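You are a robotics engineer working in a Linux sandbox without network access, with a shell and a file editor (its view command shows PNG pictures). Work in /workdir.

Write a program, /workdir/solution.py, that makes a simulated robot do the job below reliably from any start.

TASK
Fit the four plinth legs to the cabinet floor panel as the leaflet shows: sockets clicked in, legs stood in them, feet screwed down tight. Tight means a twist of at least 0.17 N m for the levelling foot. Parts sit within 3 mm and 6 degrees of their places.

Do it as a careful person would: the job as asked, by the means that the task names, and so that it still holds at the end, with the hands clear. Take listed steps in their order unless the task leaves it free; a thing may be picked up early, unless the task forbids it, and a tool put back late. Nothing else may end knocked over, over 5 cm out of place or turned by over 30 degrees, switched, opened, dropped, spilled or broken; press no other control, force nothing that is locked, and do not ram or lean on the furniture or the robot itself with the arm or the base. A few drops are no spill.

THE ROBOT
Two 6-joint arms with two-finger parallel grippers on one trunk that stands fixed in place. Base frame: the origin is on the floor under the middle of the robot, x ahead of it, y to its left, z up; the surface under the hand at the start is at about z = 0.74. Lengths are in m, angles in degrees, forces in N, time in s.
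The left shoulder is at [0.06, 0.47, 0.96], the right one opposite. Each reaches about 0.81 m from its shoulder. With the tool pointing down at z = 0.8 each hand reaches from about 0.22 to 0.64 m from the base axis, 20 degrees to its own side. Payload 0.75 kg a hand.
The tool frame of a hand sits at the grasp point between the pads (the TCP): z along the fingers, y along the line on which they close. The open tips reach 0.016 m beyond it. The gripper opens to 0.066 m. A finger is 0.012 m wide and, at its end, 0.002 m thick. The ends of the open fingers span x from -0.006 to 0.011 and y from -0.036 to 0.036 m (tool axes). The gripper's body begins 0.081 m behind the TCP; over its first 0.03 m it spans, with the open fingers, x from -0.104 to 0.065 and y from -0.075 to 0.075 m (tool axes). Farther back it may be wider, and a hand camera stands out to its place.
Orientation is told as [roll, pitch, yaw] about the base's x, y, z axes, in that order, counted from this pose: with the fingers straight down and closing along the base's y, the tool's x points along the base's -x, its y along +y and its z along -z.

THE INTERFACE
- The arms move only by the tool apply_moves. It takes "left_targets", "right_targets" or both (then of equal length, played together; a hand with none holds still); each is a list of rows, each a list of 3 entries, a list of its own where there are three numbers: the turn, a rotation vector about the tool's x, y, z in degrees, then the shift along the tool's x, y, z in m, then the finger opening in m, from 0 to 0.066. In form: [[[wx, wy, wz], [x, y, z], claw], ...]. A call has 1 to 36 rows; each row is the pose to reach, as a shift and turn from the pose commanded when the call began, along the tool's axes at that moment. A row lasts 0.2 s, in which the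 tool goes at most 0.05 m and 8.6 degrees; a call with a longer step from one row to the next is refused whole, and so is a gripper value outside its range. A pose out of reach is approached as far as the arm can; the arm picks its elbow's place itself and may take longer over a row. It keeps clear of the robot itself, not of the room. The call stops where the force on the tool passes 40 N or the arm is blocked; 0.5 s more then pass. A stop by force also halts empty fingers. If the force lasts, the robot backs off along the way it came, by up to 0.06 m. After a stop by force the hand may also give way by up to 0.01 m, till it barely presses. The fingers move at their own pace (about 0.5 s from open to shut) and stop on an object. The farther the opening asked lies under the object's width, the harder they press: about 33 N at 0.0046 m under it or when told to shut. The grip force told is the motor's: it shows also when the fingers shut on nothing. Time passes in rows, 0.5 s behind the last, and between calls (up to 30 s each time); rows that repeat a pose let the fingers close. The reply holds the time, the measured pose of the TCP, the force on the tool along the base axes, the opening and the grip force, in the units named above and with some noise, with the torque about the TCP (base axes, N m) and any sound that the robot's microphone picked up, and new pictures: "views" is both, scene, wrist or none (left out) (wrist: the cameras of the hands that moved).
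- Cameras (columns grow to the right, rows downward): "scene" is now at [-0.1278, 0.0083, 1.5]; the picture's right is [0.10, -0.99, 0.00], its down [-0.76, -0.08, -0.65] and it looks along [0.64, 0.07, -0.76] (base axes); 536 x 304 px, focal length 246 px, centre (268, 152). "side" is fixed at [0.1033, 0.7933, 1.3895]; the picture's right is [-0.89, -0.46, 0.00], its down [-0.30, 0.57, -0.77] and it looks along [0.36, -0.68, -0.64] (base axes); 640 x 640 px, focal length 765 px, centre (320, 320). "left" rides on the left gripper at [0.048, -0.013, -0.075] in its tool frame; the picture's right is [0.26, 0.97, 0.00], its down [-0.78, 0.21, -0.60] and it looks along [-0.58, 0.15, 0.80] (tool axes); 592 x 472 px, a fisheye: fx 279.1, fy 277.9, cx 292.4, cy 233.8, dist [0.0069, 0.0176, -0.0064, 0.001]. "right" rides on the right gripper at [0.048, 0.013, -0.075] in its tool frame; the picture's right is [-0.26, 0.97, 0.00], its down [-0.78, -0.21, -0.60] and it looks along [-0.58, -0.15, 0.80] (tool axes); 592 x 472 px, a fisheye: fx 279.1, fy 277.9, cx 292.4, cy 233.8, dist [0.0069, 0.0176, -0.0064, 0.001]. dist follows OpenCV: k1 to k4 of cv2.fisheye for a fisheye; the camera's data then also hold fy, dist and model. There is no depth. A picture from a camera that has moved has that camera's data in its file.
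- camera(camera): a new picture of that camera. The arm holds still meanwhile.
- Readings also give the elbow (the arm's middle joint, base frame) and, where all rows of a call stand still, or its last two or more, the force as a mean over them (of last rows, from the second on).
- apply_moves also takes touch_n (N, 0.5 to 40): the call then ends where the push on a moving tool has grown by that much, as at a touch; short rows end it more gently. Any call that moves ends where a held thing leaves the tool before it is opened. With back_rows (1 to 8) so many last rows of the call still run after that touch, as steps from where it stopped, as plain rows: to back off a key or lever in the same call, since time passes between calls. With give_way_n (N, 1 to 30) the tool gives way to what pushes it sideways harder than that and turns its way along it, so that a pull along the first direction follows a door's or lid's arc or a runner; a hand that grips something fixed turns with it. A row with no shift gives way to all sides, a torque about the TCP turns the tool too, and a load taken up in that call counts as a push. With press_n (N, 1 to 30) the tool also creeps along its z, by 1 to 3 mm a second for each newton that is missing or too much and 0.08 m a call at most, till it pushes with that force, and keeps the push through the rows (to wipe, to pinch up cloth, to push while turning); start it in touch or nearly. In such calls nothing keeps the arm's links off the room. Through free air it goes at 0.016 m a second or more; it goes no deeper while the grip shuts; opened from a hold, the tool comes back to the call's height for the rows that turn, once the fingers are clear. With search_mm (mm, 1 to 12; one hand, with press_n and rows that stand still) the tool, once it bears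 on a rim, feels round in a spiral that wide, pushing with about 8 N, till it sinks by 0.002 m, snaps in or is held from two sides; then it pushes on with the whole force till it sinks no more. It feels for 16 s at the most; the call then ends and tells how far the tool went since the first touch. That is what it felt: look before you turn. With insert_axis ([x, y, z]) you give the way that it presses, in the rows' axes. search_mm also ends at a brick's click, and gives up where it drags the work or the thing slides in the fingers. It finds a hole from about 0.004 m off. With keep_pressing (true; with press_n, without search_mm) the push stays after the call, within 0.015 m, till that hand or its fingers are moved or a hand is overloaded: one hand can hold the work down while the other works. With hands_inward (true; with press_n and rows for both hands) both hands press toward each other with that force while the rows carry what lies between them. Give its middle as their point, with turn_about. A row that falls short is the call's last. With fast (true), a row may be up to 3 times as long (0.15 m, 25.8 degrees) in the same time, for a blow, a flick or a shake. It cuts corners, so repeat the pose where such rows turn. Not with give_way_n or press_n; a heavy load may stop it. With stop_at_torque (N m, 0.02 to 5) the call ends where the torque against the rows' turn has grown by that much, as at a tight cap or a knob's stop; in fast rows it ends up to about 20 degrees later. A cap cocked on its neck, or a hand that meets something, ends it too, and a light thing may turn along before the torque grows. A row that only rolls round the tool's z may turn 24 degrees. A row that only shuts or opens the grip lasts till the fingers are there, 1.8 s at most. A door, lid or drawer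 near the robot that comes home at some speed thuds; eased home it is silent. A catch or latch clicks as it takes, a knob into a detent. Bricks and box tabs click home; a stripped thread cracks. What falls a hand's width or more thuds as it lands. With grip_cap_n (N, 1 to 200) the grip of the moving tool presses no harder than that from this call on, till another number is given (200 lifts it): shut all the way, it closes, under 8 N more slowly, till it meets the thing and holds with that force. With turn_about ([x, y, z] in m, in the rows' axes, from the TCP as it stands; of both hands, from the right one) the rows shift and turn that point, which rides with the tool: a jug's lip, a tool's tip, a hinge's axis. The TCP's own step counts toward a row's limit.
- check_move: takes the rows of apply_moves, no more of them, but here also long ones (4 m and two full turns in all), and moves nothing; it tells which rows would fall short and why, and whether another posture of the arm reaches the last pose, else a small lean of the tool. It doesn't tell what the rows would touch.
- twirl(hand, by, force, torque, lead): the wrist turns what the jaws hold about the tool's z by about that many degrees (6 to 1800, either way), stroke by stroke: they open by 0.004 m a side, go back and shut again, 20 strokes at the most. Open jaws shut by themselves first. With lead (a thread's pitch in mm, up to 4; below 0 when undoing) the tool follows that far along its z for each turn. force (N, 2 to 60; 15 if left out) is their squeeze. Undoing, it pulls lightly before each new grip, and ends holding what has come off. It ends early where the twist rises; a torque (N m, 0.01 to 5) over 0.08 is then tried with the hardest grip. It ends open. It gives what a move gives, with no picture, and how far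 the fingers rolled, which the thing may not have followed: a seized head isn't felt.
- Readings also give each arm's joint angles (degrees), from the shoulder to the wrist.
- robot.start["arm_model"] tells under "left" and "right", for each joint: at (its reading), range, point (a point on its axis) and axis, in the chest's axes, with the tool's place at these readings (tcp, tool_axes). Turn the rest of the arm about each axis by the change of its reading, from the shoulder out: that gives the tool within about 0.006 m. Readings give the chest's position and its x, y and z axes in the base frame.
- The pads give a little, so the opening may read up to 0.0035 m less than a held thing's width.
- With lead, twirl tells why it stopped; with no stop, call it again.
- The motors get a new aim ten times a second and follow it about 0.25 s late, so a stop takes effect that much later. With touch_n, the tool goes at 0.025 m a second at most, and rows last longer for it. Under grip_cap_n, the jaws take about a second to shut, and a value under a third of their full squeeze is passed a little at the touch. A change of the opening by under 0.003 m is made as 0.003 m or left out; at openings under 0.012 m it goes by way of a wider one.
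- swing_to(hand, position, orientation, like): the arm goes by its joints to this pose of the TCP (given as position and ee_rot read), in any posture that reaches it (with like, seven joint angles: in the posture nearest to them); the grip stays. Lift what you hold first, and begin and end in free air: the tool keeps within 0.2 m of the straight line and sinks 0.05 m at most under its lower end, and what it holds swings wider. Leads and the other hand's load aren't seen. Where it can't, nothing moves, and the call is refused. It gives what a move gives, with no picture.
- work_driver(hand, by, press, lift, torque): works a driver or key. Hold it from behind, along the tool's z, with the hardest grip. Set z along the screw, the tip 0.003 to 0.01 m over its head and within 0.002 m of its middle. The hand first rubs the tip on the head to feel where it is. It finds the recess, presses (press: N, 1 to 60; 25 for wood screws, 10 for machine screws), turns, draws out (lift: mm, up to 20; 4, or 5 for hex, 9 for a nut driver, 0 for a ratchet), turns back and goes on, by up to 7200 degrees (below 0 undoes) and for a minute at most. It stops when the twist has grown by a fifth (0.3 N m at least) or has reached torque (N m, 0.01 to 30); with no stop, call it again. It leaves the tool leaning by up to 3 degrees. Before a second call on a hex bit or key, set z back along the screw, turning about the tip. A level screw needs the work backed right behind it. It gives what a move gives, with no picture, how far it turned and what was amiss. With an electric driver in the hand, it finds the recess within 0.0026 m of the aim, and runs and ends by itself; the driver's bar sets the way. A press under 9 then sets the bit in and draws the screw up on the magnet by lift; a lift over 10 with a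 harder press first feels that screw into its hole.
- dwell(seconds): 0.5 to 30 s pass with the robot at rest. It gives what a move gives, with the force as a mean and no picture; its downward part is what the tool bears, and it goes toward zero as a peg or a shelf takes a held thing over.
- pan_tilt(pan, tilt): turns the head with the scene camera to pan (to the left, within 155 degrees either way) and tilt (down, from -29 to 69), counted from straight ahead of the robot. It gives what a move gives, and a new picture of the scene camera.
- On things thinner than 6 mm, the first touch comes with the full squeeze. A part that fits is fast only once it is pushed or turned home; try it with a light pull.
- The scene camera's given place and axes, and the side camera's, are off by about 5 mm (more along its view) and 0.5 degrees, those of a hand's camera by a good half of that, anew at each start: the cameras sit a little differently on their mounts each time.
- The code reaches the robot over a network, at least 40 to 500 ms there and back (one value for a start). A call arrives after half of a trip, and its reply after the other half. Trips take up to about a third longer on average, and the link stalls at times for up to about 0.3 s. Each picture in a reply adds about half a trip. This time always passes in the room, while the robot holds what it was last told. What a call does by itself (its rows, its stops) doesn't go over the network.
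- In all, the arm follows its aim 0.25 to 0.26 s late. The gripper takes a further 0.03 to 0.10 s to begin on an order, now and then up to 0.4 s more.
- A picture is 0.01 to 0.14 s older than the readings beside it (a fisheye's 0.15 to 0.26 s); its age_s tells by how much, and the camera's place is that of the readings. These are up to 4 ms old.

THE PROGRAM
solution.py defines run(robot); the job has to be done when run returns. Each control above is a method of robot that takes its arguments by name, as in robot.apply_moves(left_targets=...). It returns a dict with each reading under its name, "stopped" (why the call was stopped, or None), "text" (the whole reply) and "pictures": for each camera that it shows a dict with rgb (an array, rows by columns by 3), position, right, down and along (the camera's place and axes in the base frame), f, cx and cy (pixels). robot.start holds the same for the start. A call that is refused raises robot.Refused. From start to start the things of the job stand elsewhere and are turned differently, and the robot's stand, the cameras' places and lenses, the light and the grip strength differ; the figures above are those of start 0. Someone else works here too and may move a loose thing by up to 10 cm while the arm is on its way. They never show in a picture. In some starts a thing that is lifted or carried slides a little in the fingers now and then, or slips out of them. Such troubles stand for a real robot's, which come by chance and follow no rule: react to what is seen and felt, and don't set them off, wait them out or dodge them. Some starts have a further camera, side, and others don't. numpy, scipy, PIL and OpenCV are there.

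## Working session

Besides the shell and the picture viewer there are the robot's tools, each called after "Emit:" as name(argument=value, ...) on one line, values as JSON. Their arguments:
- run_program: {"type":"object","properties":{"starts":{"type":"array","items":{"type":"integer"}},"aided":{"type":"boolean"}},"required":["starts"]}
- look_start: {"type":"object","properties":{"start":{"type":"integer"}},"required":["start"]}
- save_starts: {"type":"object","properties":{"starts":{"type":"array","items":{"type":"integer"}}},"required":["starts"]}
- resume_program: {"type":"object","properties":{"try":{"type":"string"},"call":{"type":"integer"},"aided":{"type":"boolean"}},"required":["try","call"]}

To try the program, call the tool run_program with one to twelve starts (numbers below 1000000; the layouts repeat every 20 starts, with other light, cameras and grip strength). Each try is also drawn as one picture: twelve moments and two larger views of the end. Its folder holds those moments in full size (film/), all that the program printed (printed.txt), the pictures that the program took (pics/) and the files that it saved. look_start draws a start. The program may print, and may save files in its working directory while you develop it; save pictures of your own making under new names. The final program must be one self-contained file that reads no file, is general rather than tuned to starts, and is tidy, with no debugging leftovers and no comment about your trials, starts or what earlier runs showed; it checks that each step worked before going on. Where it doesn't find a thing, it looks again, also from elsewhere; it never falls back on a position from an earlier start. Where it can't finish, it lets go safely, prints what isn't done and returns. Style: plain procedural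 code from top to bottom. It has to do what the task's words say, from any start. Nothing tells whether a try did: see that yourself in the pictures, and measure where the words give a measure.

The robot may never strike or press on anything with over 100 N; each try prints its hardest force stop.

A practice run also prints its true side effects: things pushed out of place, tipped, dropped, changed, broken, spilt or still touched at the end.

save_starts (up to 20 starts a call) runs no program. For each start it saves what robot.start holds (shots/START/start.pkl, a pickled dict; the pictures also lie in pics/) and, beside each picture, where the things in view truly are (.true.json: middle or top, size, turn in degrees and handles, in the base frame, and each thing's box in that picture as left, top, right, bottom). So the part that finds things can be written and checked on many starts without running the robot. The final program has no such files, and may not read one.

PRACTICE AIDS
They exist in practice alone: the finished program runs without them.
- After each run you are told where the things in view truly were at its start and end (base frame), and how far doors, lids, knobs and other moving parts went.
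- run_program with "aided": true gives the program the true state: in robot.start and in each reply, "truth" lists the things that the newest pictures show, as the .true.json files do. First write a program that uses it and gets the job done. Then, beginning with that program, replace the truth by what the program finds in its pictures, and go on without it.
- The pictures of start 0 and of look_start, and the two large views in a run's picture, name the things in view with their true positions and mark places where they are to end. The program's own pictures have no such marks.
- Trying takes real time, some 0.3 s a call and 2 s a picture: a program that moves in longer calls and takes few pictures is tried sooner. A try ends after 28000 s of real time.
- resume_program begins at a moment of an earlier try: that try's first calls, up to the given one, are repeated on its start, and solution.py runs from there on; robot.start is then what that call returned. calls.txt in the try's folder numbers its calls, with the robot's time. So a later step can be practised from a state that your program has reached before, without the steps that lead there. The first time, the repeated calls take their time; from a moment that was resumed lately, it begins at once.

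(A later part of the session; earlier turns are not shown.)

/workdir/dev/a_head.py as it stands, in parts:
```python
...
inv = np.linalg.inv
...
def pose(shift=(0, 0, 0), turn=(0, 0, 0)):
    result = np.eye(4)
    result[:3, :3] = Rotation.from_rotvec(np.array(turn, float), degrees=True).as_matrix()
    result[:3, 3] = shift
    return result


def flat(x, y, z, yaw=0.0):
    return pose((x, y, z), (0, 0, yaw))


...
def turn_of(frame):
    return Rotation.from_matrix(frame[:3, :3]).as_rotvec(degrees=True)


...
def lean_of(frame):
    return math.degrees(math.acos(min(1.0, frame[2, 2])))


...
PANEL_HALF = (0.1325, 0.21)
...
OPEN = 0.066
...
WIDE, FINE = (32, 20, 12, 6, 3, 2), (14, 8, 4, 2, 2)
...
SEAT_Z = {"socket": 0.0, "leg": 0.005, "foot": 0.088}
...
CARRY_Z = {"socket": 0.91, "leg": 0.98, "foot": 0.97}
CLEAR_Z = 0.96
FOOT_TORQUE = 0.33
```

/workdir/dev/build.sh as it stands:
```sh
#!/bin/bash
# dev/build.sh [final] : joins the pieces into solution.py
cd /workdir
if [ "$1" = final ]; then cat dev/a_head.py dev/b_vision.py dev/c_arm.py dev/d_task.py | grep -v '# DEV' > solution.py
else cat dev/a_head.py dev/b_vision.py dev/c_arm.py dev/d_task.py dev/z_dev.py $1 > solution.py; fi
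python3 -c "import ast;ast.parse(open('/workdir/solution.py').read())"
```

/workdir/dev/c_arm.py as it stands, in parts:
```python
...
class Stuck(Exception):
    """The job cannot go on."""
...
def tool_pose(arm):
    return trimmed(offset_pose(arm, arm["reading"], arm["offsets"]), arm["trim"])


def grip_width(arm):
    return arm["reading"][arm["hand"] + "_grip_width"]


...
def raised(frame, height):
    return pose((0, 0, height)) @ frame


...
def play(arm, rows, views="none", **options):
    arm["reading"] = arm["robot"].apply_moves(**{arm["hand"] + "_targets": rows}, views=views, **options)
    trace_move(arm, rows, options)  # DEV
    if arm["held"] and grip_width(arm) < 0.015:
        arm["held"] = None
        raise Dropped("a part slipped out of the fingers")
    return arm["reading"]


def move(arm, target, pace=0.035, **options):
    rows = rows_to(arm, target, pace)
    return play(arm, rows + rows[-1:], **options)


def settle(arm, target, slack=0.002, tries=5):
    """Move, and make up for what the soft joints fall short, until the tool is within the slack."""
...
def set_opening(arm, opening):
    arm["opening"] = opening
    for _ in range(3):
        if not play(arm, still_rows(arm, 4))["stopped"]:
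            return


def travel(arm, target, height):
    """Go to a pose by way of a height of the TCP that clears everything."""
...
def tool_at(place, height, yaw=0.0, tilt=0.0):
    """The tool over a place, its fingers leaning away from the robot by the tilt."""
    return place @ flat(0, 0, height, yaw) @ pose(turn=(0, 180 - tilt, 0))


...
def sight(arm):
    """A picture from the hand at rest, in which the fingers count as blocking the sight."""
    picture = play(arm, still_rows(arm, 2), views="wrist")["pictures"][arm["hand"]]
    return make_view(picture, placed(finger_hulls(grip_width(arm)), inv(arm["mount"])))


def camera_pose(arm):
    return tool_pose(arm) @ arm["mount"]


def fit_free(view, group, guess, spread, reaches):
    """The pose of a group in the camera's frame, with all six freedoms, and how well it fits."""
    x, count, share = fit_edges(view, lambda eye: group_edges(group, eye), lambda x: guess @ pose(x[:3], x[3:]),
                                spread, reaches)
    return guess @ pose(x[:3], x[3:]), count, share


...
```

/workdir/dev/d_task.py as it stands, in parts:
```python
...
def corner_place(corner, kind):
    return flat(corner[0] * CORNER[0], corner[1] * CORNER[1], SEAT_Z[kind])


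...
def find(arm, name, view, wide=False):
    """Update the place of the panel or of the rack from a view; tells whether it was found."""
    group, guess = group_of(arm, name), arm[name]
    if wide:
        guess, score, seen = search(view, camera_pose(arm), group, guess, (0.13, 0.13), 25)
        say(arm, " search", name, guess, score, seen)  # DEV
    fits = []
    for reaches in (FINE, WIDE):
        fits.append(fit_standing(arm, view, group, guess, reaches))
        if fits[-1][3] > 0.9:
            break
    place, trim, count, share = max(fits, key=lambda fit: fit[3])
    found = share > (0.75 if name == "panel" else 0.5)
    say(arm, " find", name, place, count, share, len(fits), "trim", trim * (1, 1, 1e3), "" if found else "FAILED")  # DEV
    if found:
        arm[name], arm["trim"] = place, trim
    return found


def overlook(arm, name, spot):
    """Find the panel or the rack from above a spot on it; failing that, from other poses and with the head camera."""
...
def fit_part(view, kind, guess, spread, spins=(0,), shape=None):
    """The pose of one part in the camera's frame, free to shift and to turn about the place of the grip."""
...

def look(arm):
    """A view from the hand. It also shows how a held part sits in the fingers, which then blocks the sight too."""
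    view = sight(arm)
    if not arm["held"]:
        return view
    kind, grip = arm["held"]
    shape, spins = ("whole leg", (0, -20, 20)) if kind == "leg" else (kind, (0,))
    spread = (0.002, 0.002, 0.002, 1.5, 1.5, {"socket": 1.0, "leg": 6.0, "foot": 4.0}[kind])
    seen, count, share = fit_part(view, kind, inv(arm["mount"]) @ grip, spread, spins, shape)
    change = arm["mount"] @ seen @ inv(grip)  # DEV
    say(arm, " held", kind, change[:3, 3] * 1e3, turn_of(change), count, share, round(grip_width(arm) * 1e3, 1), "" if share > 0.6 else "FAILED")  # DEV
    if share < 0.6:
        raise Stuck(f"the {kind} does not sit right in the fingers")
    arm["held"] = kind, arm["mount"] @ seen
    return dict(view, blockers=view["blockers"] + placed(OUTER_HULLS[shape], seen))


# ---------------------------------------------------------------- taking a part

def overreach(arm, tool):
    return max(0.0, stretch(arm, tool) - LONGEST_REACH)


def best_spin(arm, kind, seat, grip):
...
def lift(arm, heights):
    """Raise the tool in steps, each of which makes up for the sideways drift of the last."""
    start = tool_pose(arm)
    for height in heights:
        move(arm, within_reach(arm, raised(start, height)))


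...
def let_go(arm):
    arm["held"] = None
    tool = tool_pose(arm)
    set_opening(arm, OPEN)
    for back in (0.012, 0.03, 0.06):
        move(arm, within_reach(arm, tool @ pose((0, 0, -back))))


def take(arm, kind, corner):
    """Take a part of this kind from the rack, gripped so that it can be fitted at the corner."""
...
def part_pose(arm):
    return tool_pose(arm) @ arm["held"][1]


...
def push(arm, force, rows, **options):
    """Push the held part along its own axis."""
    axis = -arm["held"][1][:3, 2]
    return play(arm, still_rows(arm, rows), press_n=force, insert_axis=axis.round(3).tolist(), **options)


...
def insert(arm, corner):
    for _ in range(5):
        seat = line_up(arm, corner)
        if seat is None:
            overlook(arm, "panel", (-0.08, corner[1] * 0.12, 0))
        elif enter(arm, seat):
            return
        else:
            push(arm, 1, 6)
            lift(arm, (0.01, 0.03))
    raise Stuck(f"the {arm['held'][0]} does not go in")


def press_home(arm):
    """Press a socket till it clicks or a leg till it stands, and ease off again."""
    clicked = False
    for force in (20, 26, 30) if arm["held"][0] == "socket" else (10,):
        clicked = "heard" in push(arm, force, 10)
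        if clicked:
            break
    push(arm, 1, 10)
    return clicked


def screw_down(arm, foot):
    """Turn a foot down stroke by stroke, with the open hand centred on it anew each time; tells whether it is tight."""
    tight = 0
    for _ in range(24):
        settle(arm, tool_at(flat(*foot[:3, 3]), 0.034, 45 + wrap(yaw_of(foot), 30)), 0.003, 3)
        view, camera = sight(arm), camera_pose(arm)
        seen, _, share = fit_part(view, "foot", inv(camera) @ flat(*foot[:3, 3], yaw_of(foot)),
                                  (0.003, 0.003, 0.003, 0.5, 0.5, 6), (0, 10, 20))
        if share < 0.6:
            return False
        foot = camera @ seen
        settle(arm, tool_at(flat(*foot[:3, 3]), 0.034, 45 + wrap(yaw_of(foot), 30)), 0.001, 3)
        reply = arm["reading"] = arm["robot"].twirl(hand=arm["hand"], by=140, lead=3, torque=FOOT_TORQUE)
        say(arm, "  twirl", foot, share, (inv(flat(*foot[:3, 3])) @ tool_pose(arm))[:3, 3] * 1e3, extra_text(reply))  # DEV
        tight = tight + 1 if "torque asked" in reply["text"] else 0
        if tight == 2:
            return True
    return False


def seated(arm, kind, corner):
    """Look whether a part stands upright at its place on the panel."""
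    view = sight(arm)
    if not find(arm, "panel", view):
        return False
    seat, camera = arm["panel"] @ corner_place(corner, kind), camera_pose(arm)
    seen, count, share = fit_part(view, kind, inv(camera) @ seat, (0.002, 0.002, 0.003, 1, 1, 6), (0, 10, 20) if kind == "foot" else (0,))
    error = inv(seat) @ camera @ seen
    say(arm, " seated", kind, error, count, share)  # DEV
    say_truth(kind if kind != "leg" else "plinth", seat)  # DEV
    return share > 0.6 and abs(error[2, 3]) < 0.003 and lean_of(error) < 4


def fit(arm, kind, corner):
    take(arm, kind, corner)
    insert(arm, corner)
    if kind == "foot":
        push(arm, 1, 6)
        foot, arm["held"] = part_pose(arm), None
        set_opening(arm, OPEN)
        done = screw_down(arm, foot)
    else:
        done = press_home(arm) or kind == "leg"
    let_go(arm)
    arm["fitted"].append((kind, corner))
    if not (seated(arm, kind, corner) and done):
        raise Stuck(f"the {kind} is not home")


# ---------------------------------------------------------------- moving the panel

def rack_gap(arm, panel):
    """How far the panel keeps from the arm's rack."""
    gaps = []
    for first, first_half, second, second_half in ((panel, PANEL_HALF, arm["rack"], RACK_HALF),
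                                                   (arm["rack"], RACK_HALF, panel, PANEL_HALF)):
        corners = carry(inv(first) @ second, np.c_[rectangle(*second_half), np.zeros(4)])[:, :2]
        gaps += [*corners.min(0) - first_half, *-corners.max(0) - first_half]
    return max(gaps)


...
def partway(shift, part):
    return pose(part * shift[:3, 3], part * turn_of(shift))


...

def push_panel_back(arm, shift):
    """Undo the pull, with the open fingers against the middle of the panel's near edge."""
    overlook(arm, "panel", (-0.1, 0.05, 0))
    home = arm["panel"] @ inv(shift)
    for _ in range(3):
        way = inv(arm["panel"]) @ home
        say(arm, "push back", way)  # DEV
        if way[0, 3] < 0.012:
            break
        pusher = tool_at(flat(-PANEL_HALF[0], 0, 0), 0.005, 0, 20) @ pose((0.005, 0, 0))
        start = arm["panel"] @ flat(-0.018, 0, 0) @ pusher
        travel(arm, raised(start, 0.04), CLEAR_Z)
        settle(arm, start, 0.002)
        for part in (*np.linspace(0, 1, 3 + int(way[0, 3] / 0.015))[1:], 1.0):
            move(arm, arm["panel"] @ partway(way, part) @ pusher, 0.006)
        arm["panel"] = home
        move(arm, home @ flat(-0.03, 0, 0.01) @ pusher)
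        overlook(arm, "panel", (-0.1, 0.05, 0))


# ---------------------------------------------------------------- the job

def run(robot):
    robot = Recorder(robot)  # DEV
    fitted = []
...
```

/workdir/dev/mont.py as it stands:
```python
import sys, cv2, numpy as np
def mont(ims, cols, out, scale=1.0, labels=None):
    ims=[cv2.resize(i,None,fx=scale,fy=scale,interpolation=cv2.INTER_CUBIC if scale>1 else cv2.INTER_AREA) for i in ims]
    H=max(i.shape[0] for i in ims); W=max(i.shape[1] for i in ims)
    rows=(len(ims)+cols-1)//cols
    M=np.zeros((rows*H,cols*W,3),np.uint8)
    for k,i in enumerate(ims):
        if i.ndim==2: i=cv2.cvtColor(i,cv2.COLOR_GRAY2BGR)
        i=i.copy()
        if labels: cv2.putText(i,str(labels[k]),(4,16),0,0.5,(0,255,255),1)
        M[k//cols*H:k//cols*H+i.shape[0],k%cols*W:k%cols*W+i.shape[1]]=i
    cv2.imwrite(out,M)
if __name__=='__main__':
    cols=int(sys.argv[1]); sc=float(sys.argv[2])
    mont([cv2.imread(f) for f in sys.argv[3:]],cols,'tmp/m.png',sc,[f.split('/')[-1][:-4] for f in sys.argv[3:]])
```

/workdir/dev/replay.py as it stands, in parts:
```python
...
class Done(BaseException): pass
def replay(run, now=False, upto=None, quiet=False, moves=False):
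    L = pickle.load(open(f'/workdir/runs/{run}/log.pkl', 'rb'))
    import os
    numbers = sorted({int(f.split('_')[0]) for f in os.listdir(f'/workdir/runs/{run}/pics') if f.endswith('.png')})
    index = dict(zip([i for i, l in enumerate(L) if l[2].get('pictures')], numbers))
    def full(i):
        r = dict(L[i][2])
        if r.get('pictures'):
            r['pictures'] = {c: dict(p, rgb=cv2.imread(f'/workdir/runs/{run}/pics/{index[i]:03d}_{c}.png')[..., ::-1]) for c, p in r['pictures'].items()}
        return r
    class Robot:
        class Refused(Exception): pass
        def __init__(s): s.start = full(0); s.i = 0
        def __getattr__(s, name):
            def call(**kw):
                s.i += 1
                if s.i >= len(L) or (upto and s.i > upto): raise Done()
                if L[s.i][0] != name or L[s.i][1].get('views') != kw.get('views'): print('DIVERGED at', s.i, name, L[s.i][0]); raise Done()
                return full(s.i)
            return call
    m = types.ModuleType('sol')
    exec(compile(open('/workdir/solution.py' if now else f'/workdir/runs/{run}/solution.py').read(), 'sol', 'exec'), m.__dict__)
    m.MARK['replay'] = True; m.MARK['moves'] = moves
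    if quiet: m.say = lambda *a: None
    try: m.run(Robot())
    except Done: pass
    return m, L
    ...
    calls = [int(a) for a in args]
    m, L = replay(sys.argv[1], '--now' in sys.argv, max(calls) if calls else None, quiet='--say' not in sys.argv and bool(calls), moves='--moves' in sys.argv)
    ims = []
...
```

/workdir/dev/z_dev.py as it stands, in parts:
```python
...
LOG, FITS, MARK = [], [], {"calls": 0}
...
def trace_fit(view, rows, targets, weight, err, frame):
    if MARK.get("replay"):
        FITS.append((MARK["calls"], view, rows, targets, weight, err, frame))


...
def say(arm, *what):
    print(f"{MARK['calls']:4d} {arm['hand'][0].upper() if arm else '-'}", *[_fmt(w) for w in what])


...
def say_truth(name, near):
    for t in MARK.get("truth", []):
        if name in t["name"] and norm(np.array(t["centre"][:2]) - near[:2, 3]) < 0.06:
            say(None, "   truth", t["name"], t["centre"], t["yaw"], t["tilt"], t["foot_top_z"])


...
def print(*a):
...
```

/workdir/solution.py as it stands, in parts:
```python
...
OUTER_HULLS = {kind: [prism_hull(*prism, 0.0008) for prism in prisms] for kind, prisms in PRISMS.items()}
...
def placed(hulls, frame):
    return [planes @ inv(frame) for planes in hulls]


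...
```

```bash
cd /workdir; for s in 0 1 2 4 5 13; do grep -h -B1 "seated leg" runs/012_start$s/trace.txt | grep -v "^--" | cut -c1-120 | sed "s/^/$s: /"; done; tail -3 runs/012_start2/trace.txt | cut -c1-150
```

```text
0:  296 L  find panel <376.5 1.3 yaw 10.0> 225 0.98 1 trim [0.1 -0.0 1.7] 
0:  296 L  seated leg <-0.2 -0.0 0.0 yaw -1.7 lean 0.1> 76 0.68
0:  340 R  find panel <376.8 13.0 yaw 10.6> 204 0.94 1 trim [-0.0 0.0 1.9] 
0:  340 R  seated leg <0.1 -0.1 -0.4 yaw 1.1 lean 0.1> 70 0.62
0:  384 L  find panel <374.4 1.1 yaw 9.8> 378 0.95 1 trim [0.1 0.1 1.6] 
0:  384 L  seated leg <0.0 0.0 -0.7 yaw -0.2 lean 0.4> 71 0.63
0:  429 R  find panel <376.4 10.4 yaw 10.6> 294 0.89 2 trim [-0.2 0.1 1.5] 
0:  429 R  seated leg <0.1 -0.4 -0.9 yaw -0.0 lean 0.4> 75 0.67
1:  301 L  find panel <413.1 4.0 yaw 5.4> 210 0.96 1 trim [-0.0 -0.0 1.6] 
1:  301 L  seated leg <-3.1 -1.6 1.1 yaw -2.8 lean 1.3> 70 0.62
1:  346 R  find panel <410.9 4.2 yaw 5.2> 231 0.96 1 trim [-0.2 0.0 1.5] 
1:  346 R  seated leg <-3.2 0.3 0.7 yaw -9.6 lean 1.3> 67 0.60
2:  291 L  find panel <440.0 40.3 yaw -5.1> 225 0.98 1 trim [-0.1 0.1 1.6] 
2:  291 L  seated leg <-4.3 -0.8 2.4 yaw -5.9 lean 1.1> 82 0.73
2:  333 R  find panel <426.9 29.9 yaw -6.2> 270 0.97 1 trim [-0.3 0.3 1.9] 
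2:  333 R  seated leg <-0.2 -0.4 -1.0 yaw -3.3 lean 0.8> 75 0.67
2:  375 L  find panel <438.0 39.8 yaw -5.4> 387 0.97 1 trim [0.0 0.1 1.1] 
2:  375 L  seated leg <-0.3 -0.1 -0.7 yaw -0.4 lean 0.6> 68 0.61
4:  298 L  find panel <422.8 17.6 yaw -6.0> 217 0.96 1 trim [0.1 0.1 1.9] 
4:  298 L  seated leg <-2.8 -0.5 1.6 yaw -6.2 lean 0.8> 72 0.64
4:  341 R  find panel <429.1 35.2 yaw -4.9> 206 0.94 1 trim [0.1 -0.1 1.1] 
4:  341 R  seated leg <-3.4 0.8 1.2 yaw 2.0 lean 1.2> 65 0.58
5:  297 L  find panel <433.0 25.5 yaw -6.5> 210 0.95 1 trim [0.0 -0.1 2.5] 
5:  297 L  seated leg <-3.6 -3.4 1.5 yaw 3.8 lean 1.8> 72 0.64
5:  339 R  find panel <430.8 31.1 yaw -5.9> 222 0.94 1 trim [0.2 -0.1 1.3] 
5:  339 R  seated leg <-3.3 1.4 1.0 yaw 5.1 lean 1.4> 73 0.65
5:  381 L  find panel <429.7 26.4 yaw -6.7> 272 0.93 1 trim [0.2 0.2 1.9] 
5:  381 L  seated leg <0.2 0.7 -1.0 yaw -0.9 lean 0.4> 78 0.70
5:  425 R  find panel <428.5 32.1 yaw -6.0> 345 0.93 1 trim [0.4 0.2 2.2] 
5:  425 R  seated leg <-2.7 1.8 0.9 yaw -3.1 lean 1.3> 83 0.74
13:  296 L  find panel <419.5 23.0 yaw -3.8> 233 0.97 1 trim [-0.3 0.1 2.1] 
13:  296 L  seated leg <0.6 -0.2 -0.4 yaw -0.7 lean 0.1> 78 0.70
13:  342 R  find panel <415.6 26.4 yaw -2.9> 203 0.93 1 trim [0.2 0.1 1.7] 
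13:  342 R  seated leg <-3.2 1.6 1.5 yaw 7.4 lean 1.1> 71 0.63
13:  382 L  find panel <417.4 22.9 yaw -4.0> 348 0.90 2 trim [-0.1 0.1 2.0] 
13:  382 L  seated leg <0.2 -0.1 -0.7 yaw -0.2 lean 0.3> 71 0.63
13:  427 R  find panel <414.9 27.5 yaw -2.8> 357 0.92 1 trim [0.2 0.2 1.6] 
13:  427 R  seated leg <-0.0 0.1 -0.5 yaw 0.5 lean 0.4> 70 0.62
 411 R    move 10 [0.0 0.0 0.0] [1, [0.344, 0.009, 0.939]] -> [333.6 -114.9 847.6] [1.3 -20.0 10.9] F [2.3 1.1 1.2] g 32.50 
 416 R  find panel <425.1 28.6 yaw -6.5> 339 0.75 2 trim [-0.3 -0.1 -0.9] FAILED
Not done: the leg is not home 416 8
```

```bash
cd /workdir; python3 dev/replay.py 012_start1 --crop 301 346 >/dev/null; cp tmp/m.png tmp/a.png; python3 dev/replay.py 012_start2 --crop 375 416 > /dev/null; python3 - <<'E'
import cv2,numpy as np
cv2.imwrite('/workdir/tmp/m.png',np.vstack([cv2.imread('/workdir/tmp/a.png'),cv2.imread('/workdir/tmp/m.png')]))
E
```

```text
(no output)
```

View /workdir/tmp/m.png

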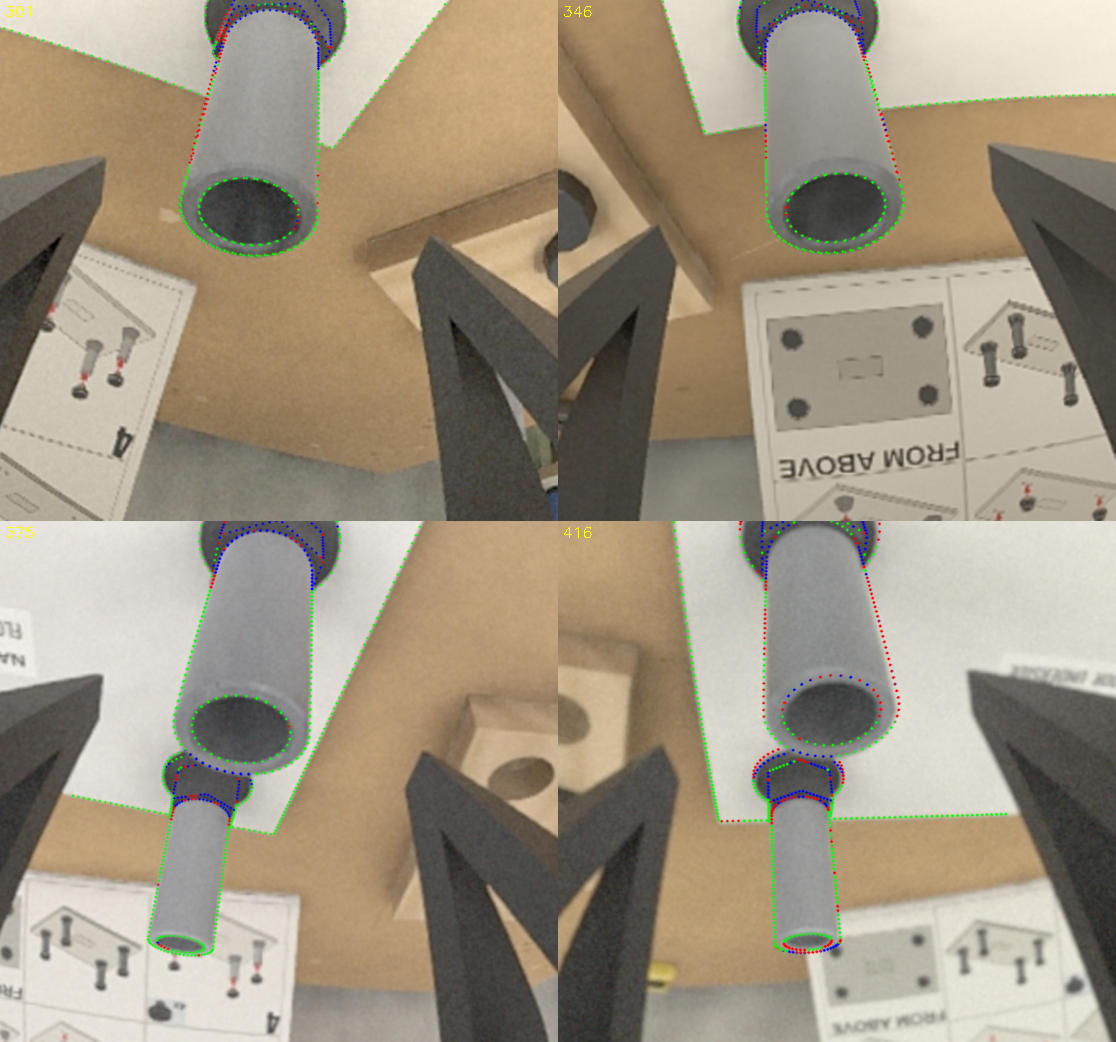

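```bash
cd /workdir; for s in 0 1 2 4 5 13; do grep -h "held leg" runs/012_start$s/trace.txt | awk -v s=$s '{printf "%s:%s %s%s", s, $1, substr($0,index($0,"[")), (NR%2?" || ":"\n")}'; done; echo; grep -h "held socket\|held foot" runs/012_start*/trace.txt | awk '{print $(NF-1)}' | sort -n | tr '\n' ' '; echo; grep -h "grasped" runs/012_start*/trace.txt | awk '{print $NF}' | sort -n | tr '\n' ' '
```

```text
0:279 [-0.7 0.3 -0.9] [-2.4 -0.4 -6.5] 113 0.97 32.80  || 0:281 [0.0 0.0 -0.0] [0.3 -0.0 0.6] 109 0.93 32.80 
0:322 [-1.0 -0.2 0.3] [-2.1 -0.3 -5.3] 96 0.87 32.60  || 0:325 [0.0 -0.1 -0.0] [0.5 0.0 1.8] 99 0.89 32.60 
0:365 [-0.4 0.5 -1.3] [-1.8 -1.0 -4.0] 115 0.97 32.80  || 0:368 [-0.1 0.0 0.0] [-0.4 0.1 -1.0] 113 0.97 32.80 
0:410 [0.3 -0.3 -1.0] [1.3 -0.4 4.4] 100 0.93 32.40  || 0:415 [-0.0 -0.0 -0.0] [-0.7 -0.0 -1.8] 97 0.88 32.40 
1:283 [-1.7 0.4 0.7] [3.7 -0.1 10.2] 95 0.93 32.60  || 1:286 [0.1 0.1 -0.1] [0.1 -0.0 0.2] 100 0.98 32.60 
1:329 [-1.4 0.3 0.7] [3.3 -0.4 8.3] 93 0.90 32.30  || 1:331 [0.1 0.1 -0.1] [0.1 -0.1 0.3] 92 0.88 32.30 
2:274 [-0.3 0.3 -0.9] [-0.8 -1.1 -3.0] 106 0.91 32.50  || 2:276 [0.0 0.0 -0.1] [-0.1 0.0 -0.5] 106 0.91 32.50 
2:314 [-0.7 -0.3 -0.8] [-1.5 -0.1 -3.1] 109 0.93 32.50  || 2:319 [0.0 -0.0 -0.0] [-0.1 0.0 -0.6] 98 0.84 32.50 
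2:358 [0.1 0.1 -0.8] [-0.1 -0.6 -0.7] 114 0.98 32.50  || 2:361 [0.1 -0.0 -0.1] [-0.1 -0.0 -0.2] 108 0.94 32.50 
2:399 [-0.2 -0.3 -0.8] [-0.8 -0.3 -1.2] 113 0.97 32.50  || 2:401 [-0.0 0.0 0.0] [-0.6 0.1 -1.6] 110 0.94 32.50 
4:280 [-0.5 0.7 -0.5] [-2.9 -1.7 -7.6] 108 0.93 32.40  || 4:283 [-0.0 -0.0 0.0] [0.5 0.0 1.2] 106 0.91 32.40 
4:324 [-1.3 -0.4 0.4] [0.7 -0.7 1.8] 110 0.94 32.80  || 4:326 [0.2 0.1 -0.3] [-0.2 -0.1 -0.6] 109 0.93 32.80 
5:280 [-0.5 0.5 -1.1] [-1.7 -0.3 -6.8] 95 0.88 32.50  || 5:282 [0.0 0.0 0.0] [1.1 0.0 2.9] 89 0.82 32.50 
5:321 [-1.5 -0.2 0.2] [0.5 -0.6 1.3] 101 0.95 32.90  || 5:324 [-0.1 0.1 0.2] [1.6 0.1 4.7] 99 0.87 32.90 
5:362 [-0.8 0.4 -0.7] [2.9 -0.9 8.5] 104 0.97 32.50  || 5:366 [-0.1 -0.1 0.1] [-0.3 0.1 -0.5] 101 0.94 32.50 
5:408 [-0.7 0.3 -0.0] [-2.2 -0.8 -6.7] 102 0.97 32.50  || 5:410 [0.0 -0.1 0.0] [-0.0 0.0 0.2] 101 0.96 32.50 
13:279 [-0.1 0.2 -0.8] [-2.2 -0.7 -5.1] 108 0.94 32.30  || 13:281 [0.1 -0.1 -0.1] [-0.2 -0.0 -0.7] 104 0.91 32.30 
13:324 [-0.9 -1.3 -1.3] [-4.3 -0.9 -9.4] 81 0.82 32.30  || 13:327 [-0.0 -0.0 -0.0] [-0.2 0.1 -0.3] 90 0.89 32.30 
13:364 [0.1 0.2 -1.0] [0.3 -1.0 1.1] 113 0.98 32.60  || 13:366 [0.1 0.0 -0.2] [-0.2 -0.1 -0.5] 110 0.96 32.60 
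13:409 [-0.9 -0.4 -0.6] [0.5 -1.3 3.2] 113 0.99 32.60  || 13:412 [-0.0 -0.0 0.0] [-0.1 -0.0 -0.4] 109 0.96 32.60 

0.78 0.86 0.86 0.88 0.88 0.88 0.90 0.90 0.90 0.90 0.92 0.92 0.92 0.92 0.92 0.98 0.98 0.98 0.98 1.00 1.00 1.00 1.00 1.00 1.00 1.00 1.00 1.00 1.00 1.00 1.00 1.00 1.00 1.00 1.00 1.00 1.00 1.00 1.00 1.00 1.00 1.00 1.00 1.00 1.00 1.00 1.00 1.00 1.00 1.00 1.00 1.00 1.00 1.00 1.00 1.00 1.00 1.00 1.00 1.00 1.00 1.00 1.00 1.00 1.00 1.00 1.00 1.00 1.00 1.00 
32.30 32.30 32.30 32.40 32.50 32.50 32.50 32.50 32.50 32.50 32.50 32.60 32.60 32.60 32.60 32.80 32.80 32.80 32.80 32.90 35.70 35.70 35.70 35.80 35.80 35.80 35.80 35.80 35.80 35.80 35.80 35.90 35.90 35.90 35.90 35.90 35.90 35.90 35.90 36.00 36.00 36.00 36.00 36.00 49.80 49.90 49.90 50.00 50.00 50.00 50.00 50.00 50.00 50.20 50.40 
```

```bash
cd /workdir; cp dev/d_task.py tmp/d_task_012.py; python3 - <<'E'
import re
p='dev/c_arm.py'; s=open(p).read()
s=s.replace('''    if arm["held"] and grip_width(arm) < 0.015:
''','''    if arm["held"] and (grip_width(arm) < 0.015 or "left the tool" in arm["reading"]["text"]):
''')
open(p,'w').write(s)

p='dev/d_task.py'; s=open(p).read()
s=s.replace('''    found = share > (0.75 if name == "panel" else 0.5)
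''','''    found = share > (0.5 if name == "rack" else 0.65 if len(group) > 5 else 0.75)
''')
old=s[s.index('def look(arm):'):s.index('# ---------------------------------------------------------------- taking a part')]
new='''def look(arm):
    """A view from the hand. It also shows how a held part sits in the fingers, which then blocks the sight too."""
    view = sight(arm)
    if not arm["held"]:
        return view
    kind, grip = arm["held"]
    shape, spins = ("whole leg", (0, -20, 20)) if kind == "leg" else (kind, (0,))
    spread = (0.002, 0.002, 0.002, 1.5, 1.5, {"socket": 1.0, "leg": 6.0, "foot": 4.0}[kind])
    fits = []
    for slide in SLIDES:
        fits.append(fit_part(view, kind, inv(arm["mount"]) @ slide @ grip, spread, spins, shape))
        if fits[-1][2] > 0.8:
            break
    seen, count, share = max(fits, key=lambda fit: fit[2])
    change = arm["mount"] @ seen @ inv(grip)  # DEV
    say(arm, " held", kind, change[:3, 3] * 1e3, turn_of(change), count, share, len(fits), round(grip_width(arm) * 1e3, 1), "" if share > 0.6 else "FAILED")  # DEV
    if share < 0.6:
        raise Stuck(f"the {kind} does not sit right in the fingers")
    arm["held"] = kind, arm["mount"] @ seen
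    return dict(view, blockers=view["blockers"] + placed(OUTER_HULLS[shape], seen))


'''
s=s.replace(old,new)

old=s[s.index('def press_home(arm):'):s.index('def screw_down(arm, foot):')]
new='''def click_in(arm):
    """Press a socket till it clicks and ease off again; tells whether it did."""
    clicked = any("heard" in push(arm, force, 10) for force in (20, 26, 30))
    push(arm, 5, 10)
    return clicked


'''
s=s.replace(old,new)
s=s.replace('''            push(arm, 1, 6)
            lift(arm, (0.01, 0.03))''','''            lift(arm, (0.01, 0.02, 0.035))''')

old=s[s.index('def seated(arm, kind, corner):'):s.index('# ---------------------------------------------------------------- moving the panel')]
new='''def seated(arm, kind, corner):
    """Look whether a part stands upright at its place on the panel; from two poses before saying no."""
    for attempt in range(2):
        if attempt:
            overlook(arm, "panel", corner_place(corner, kind)[:3, 3] - (0.04, 0, 0))
        view = sight(arm)
        if not find(arm, "panel", view):
            continue
        base = inv(camera_pose(arm)) @ arm["panel"] @ corner_place(corner, "socket")
        fits = [fit_free(view, [(kind, flat(0, 0, SEAT_Z[kind], spin))], base, (0.0007, 0.0007, 0.003, 1, 1, 5), FINE)
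                for spin in ((0, 10, 20) if kind == "foot" else (0,))]
        seen, count, share = max(fits, key=lambda fit: fit[2])
        error = inv(base) @ seen
        good = share > (0.45 if kind == "leg" else 0.6) and abs(error[2, 3]) < 0.003 and lean_of(error) < 4
        say(arm, " seated", kind, error, count, share, "" if good else "FAILED")  # DEV
        say_truth(kind if kind != "leg" else "plinth", arm["panel"] @ corner_place(corner, kind))  # DEV
        if good:
            return True
    return False


def fit(arm, kind, corner):
    take(arm, kind, corner)
    insert(arm, corner)
    if kind == "foot":
        foot, arm["held"] = part_pose(arm), None
        set_opening(arm, OPEN)
        done = screw_down(arm, foot)
    elif kind == "leg":
        push(arm, 10, 10)
        push(arm, 6, 5)
        done = True
    else:
        done = click_in(arm)
    let_go(arm)
    arm["fitted"].append((kind, corner))
    if not (seated(arm, kind, corner) and done):
        arm["fitted"].pop()
        raise Stuck(f"the {kind} is not home")


'''
s=s.replace(old,new)

old=s[s.index('def push_panel_back(arm, shift):'):s.index('# ---------------------------------------------------------------- the job')]
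new='''def push_panel_back(arm, shift):
    """Undo the pull, with the open fingers against the middle of the panel's near edge."""
    overlook(arm, "panel", (-0.1, 0.05, 0))
    home = arm["panel"] @ inv(shift)
    pusher = tool_at(flat(-PANEL_HALF[0] - 0.006, 0, 0), 0.004)
    for _ in range(3):
        way = inv(arm["panel"]) @ home
        say(arm, "push back", way)  # DEV
        if way[0, 3] < 0.015:
            return
        start = arm["panel"] @ flat(-0.014, 0, 0) @ pusher
        travel(arm, raised(start, 0.04), CLEAR_Z)
        settle(arm, start, 0.002)
        if tool_pose(arm)[2, 3] > start[2, 3] + 0.005:
            return
        for part in (*np.linspace(0, 1, 3 + int(way[0, 3] / 0.015))[1:], 1.0):
            if move(arm, arm["panel"] @ partway(way, part) @ pusher, 0.006)["stopped"]:
                break
        arm["panel"] = home
        move(arm, pose((-0.02, 0, 0.01)) @ tool_pose(arm))
        overlook(arm, "panel", (-0.1, 0.05, 0))


'''
s=s.replace(old,new)
open(p,'w').write(s)
p='dev/a_head.py'; s=open(p).read()
s=s.replace('''CLEAR_Z = 0.96
''','''SLIDES = [pose((x, 0, z), (0, turn, 0)) for turn in (0, -9, 9, -18, 18) for z in (0, 0.006) for x in (0, -0.005, 0.005)]
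CLEAR_Z = 0.96
''')
open(p,'w').write(s)
E
dev/build.sh; cat > tmp/t1.py <<'E'
# offline test of the new seated check on the old logs
import sys,types,pickle,os,cv2,numpy as np
sys.path.insert(0,'dev')
import replay as R
new=types.ModuleType('n'); exec(open('solution.py').read(),new.__dict__); new.MARK['replay']=True
for s in (0,1,2,4,5,13):
    run=f'012_start{s}'
    src=open(f'runs/{run}/solution.py').read()
    hook='''
_old=seated
def seated(arm,kind,corner):
    real=arm["robot"]
    box={}
    class One:
        def apply_moves(s,**k):
            box["r"]=real.apply_moves(**k); return box["r"]
    a=dict(arm,robot=One())
    _NEW.overlook=lambda *a: (_ for _ in ()).throw(StopIteration)
    _NEW.MARK["calls"]=MARK["calls"]
    try: _NEW.seated(a,kind,corner)
    except StopIteration: pass
    class Two:
        def apply_moves(s,**k): return box["r"]
    arm["robot"]=Two(); ok=_old(arm,kind,corner); arm["robot"]=real
    return True
'''
    os.makedirs(f'runs/x_{run}',exist_ok=True)
    open(f'runs/x_{run}/solution.py','w').write('import builtins\n_NEW=builtins._NEW\n'+src+hook)
    for f in ('log.pkl','pics'):
        if not os.path.exists(f'runs/x_{run}/{f}'): os.symlink(f'/workdir/runs/{run}/{f}',f'runs/x_{run}/{f}')
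    import builtins; builtins._NEW=new
    print('==',s); R.replay('x_'+run,quiet=True)
E
python3 tmp/t1.py 2>&1 | grep "seated\|==\|FAILED\|Error" | cut -c1-100 | paste - - ; rm -rf runs/x_*
```

```text
Still running in the background as job /tmp/bash_jobs.1000/942f2b7f755a (pid 5456).
```

```bash
ps aux --sort=-%cpu | head -4 | cut -c1-160; free -m; cat /tmp/bash_jobs.1000/942f2b7f755a/stdout; ls /workdir/runs | grep x_
```

```text
USER       PID %CPU %MEM    VSZ   RSS TTY      STAT START   TIME COMMAND
agent     5656 18.5  0.0   7112  2276 ?        R    01:00   0:00 ps aux --sort=-%cpu
agent     5657  7.4  0.0   7696   396 ?        S    01:00   0:00 head -4
               total        used        free      shared  buff/cache   available
Mem:            3984        3907          77          13          35          77
Swap:              0           0           0
x_012_start0
x_012_start1
x_012_start2
x_012_start4
```

```bash
kill -- -$(cat /tmp/bash_jobs.1000/942f2b7f755a/pid); sleep 2; cd /workdir; rm -rf runs/x_*; python3 - <<'E'
p='dev/z_dev.py'; s=open(p).read()
s=s.replace('''    if MARK.get("replay"):
        FITS.append''','''    if MARK["calls"] in MARK.get("keep", ()):
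        FITS.append''')
open(p,'w').write(s)
p='dev/replay.py'; s=open(p).read()
s=s.replace("quiet=False, moves=False):","quiet=False, moves=False, keep=()):").replace("m.MARK['moves'] = moves","m.MARK['moves'] = moves; m.MARK['keep'] = keep\n    keeper = m.trace_fit\n    m.trace_fit = lambda *a: keeper(*a) if m.MARK['calls'] in keep else None").replace("moves='--moves' in sys.argv)","moves='--moves' in sys.argv, keep=calls)")
open(p,'w').write(s)
E
dev/build.sh; sed -i 's/for s in (0,1,2,4,5,13):/for s in map(int,sys.argv[1:]):/' tmp/t1.py; export OMP_NUM_THREADS=1 OPENBLAS_NUM_THREADS=1; (timeout 400 python3 tmp/t1.py 1 2 > tmp/o1 2>&1 & timeout 400 python3 tmp/t1.py 4 5 > tmp/o2 2>&1; wait); cat tmp/o1 tmp/o2 | grep "seated\|==\|FAILED\|Error" | cut -c1-100 | paste - - ; rm -rf runs/x_*
```

```text
== 1	  82 L  seated socket <0.2 0.0 -0.6 yaw 0.0 lean 0.3> 61 0.97 
 130 R  seated socket <0.4 -0.0 -0.8 yaw -0.3 lean 0.3> 62 0.97 	 170 L  seated socket <0.1 0.0 -0.6 yaw 0.1 lean 0.3> 62 0.89 
 174 R  seated socket <0.1 -0.0 -0.7 yaw -0.4 lean 0.3> 63 0.93 	 217 L  seated socket <-0.0 -0.0 -0.1 yaw -0.1 lean 0.3> 61 0.97 
 260 R  seated socket <-0.0 0.1 -0.1 yaw -0.4 lean 0.3> 60 0.95 	 300 L  seated leg <0.3 0.6 -0.3 yaw -0.6 lean 0.3> 82 0.73 
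 345 R  seated leg <0.3 -0.2 0.0 yaw -2.4 lean 0.2> 75 0.67 	== 2
  79 L  seated socket <0.3 0.0 -1.0 yaw 0.1 lean 0.5> 60 0.95 	 120 R  seated socket <0.7 -0.1 -1.9 yaw 0.1 lean 0.9> 63 0.98 
 161 L  seated socket <0.2 0.0 -1.1 yaw 0.4 lean 0.6> 62 0.91 	 166 R  seated socket <0.6 0.0 -2.2 yaw -0.3 lean 0.9> 58 0.91 
 206 L  seated socket <0.0 -0.1 -0.5 yaw -0.2 lean 0.4> 62 0.97 	 250 R  seated socket <0.1 0.1 -0.9 yaw 0.1 lean 0.9> 61 0.97 
 290 L  seated leg <0.1 -0.2 -0.3 yaw -1.6 lean 0.2> 76 0.68 	 332 R  seated leg <0.1 -0.2 -1.2 yaw -2.4 lean 0.7> 75 0.67 
 374 L  seated leg <0.0 -0.0 -0.8 yaw -0.2 lean 0.4> 67 0.60 	 415 R  seated leg <0.1 -0.2 -1.4 yaw 9.3 lean 1.4> 77 0.69 
== 4	  82 L  seated socket <0.2 -0.0 -0.7 yaw 0.3 lean 0.4> 60 0.97 
 128 R  seated socket <0.2 -0.0 -0.5 yaw 0.1 lean 0.3> 62 0.95 	 168 L  seated socket <0.1 0.0 -0.8 yaw 0.4 lean 0.4> 63 0.93 
 173 R  seated socket <0.1 -0.0 -0.7 yaw -0.1 lean 0.3> 63 0.90 	 212 L  seated socket <0.0 -0.1 -0.3 yaw -0.0 lean 0.4> 61 0.97 
 255 R  seated socket <-0.0 0.0 -0.1 yaw 0.1 lean 0.3> 60 0.95 	 297 L  seated leg <0.1 -0.2 -0.3 yaw 2.1 lean 0.1> 74 0.66 
 340 R  seated leg <0.4 -0.0 -0.3 yaw 3.1> 71 0.63 	== 5
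  82 L  seated socket <0.4 0.0 -1.2 yaw -0.0 lean 0.6> 63 0.98 	 123 R  seated socket <0.5 -0.1 -1.0 yaw 1.0 lean 0.3> 61 0.97 
 163 L  seated socket <0.3 -0.0 -1.5 yaw 0.2 lean 0.7> 61 0.92 	 167 R  seated socket <0.2 -0.0 -0.8 yaw 1.0 lean 0.3> 60 0.91 
 211 L  seated socket <0.1 -0.1 -0.8 yaw 0.0 lean 0.7> 61 0.97 	 256 R  seated socket <-0.0 0.0 -0.1 yaw -0.3 lean 0.3> 61 0.97 
 296 L  seated leg <0.4 0.1 -0.6 yaw -0.6 lean 0.1> 76 0.68 	 338 R  seated leg <0.3 -0.1 -0.0 yaw 2.4 lean 0.2> 76 0.68 
 380 L  seated leg <-0.0 0.4 -1.0 yaw -0.3 lean 0.5> 78 0.70 	 424 R  seated leg <0.2 -0.1 -0.7 yaw 1.5 lean 0.2> 79 0.71 
 531 L  seated foot <0.0 -0.0 -0.2 yaw -9.5> 65 0.93 	 634 R  seated foot <0.0 0.0 0.1 yaw -0.2> 67 0.96 
 725 L  seated foot <-0.0 0.0 -0.7 yaw 0.2 lean 0.1> 66 0.94 	 821 R  seated foot <0.0 0.0 -0.8 yaw 1.1 lean 0.1> 66 0.94 
```

```bash
cd /workdir; sed -i 's/and abs(error\[2, 3\]) < 0.003 and lean_of(error) < 4/and -0.005 < error[2, 3] < 0.003 and lean_of(error) < 4/' dev/d_task.py; dev/build.sh
```

```text
(no output)
```

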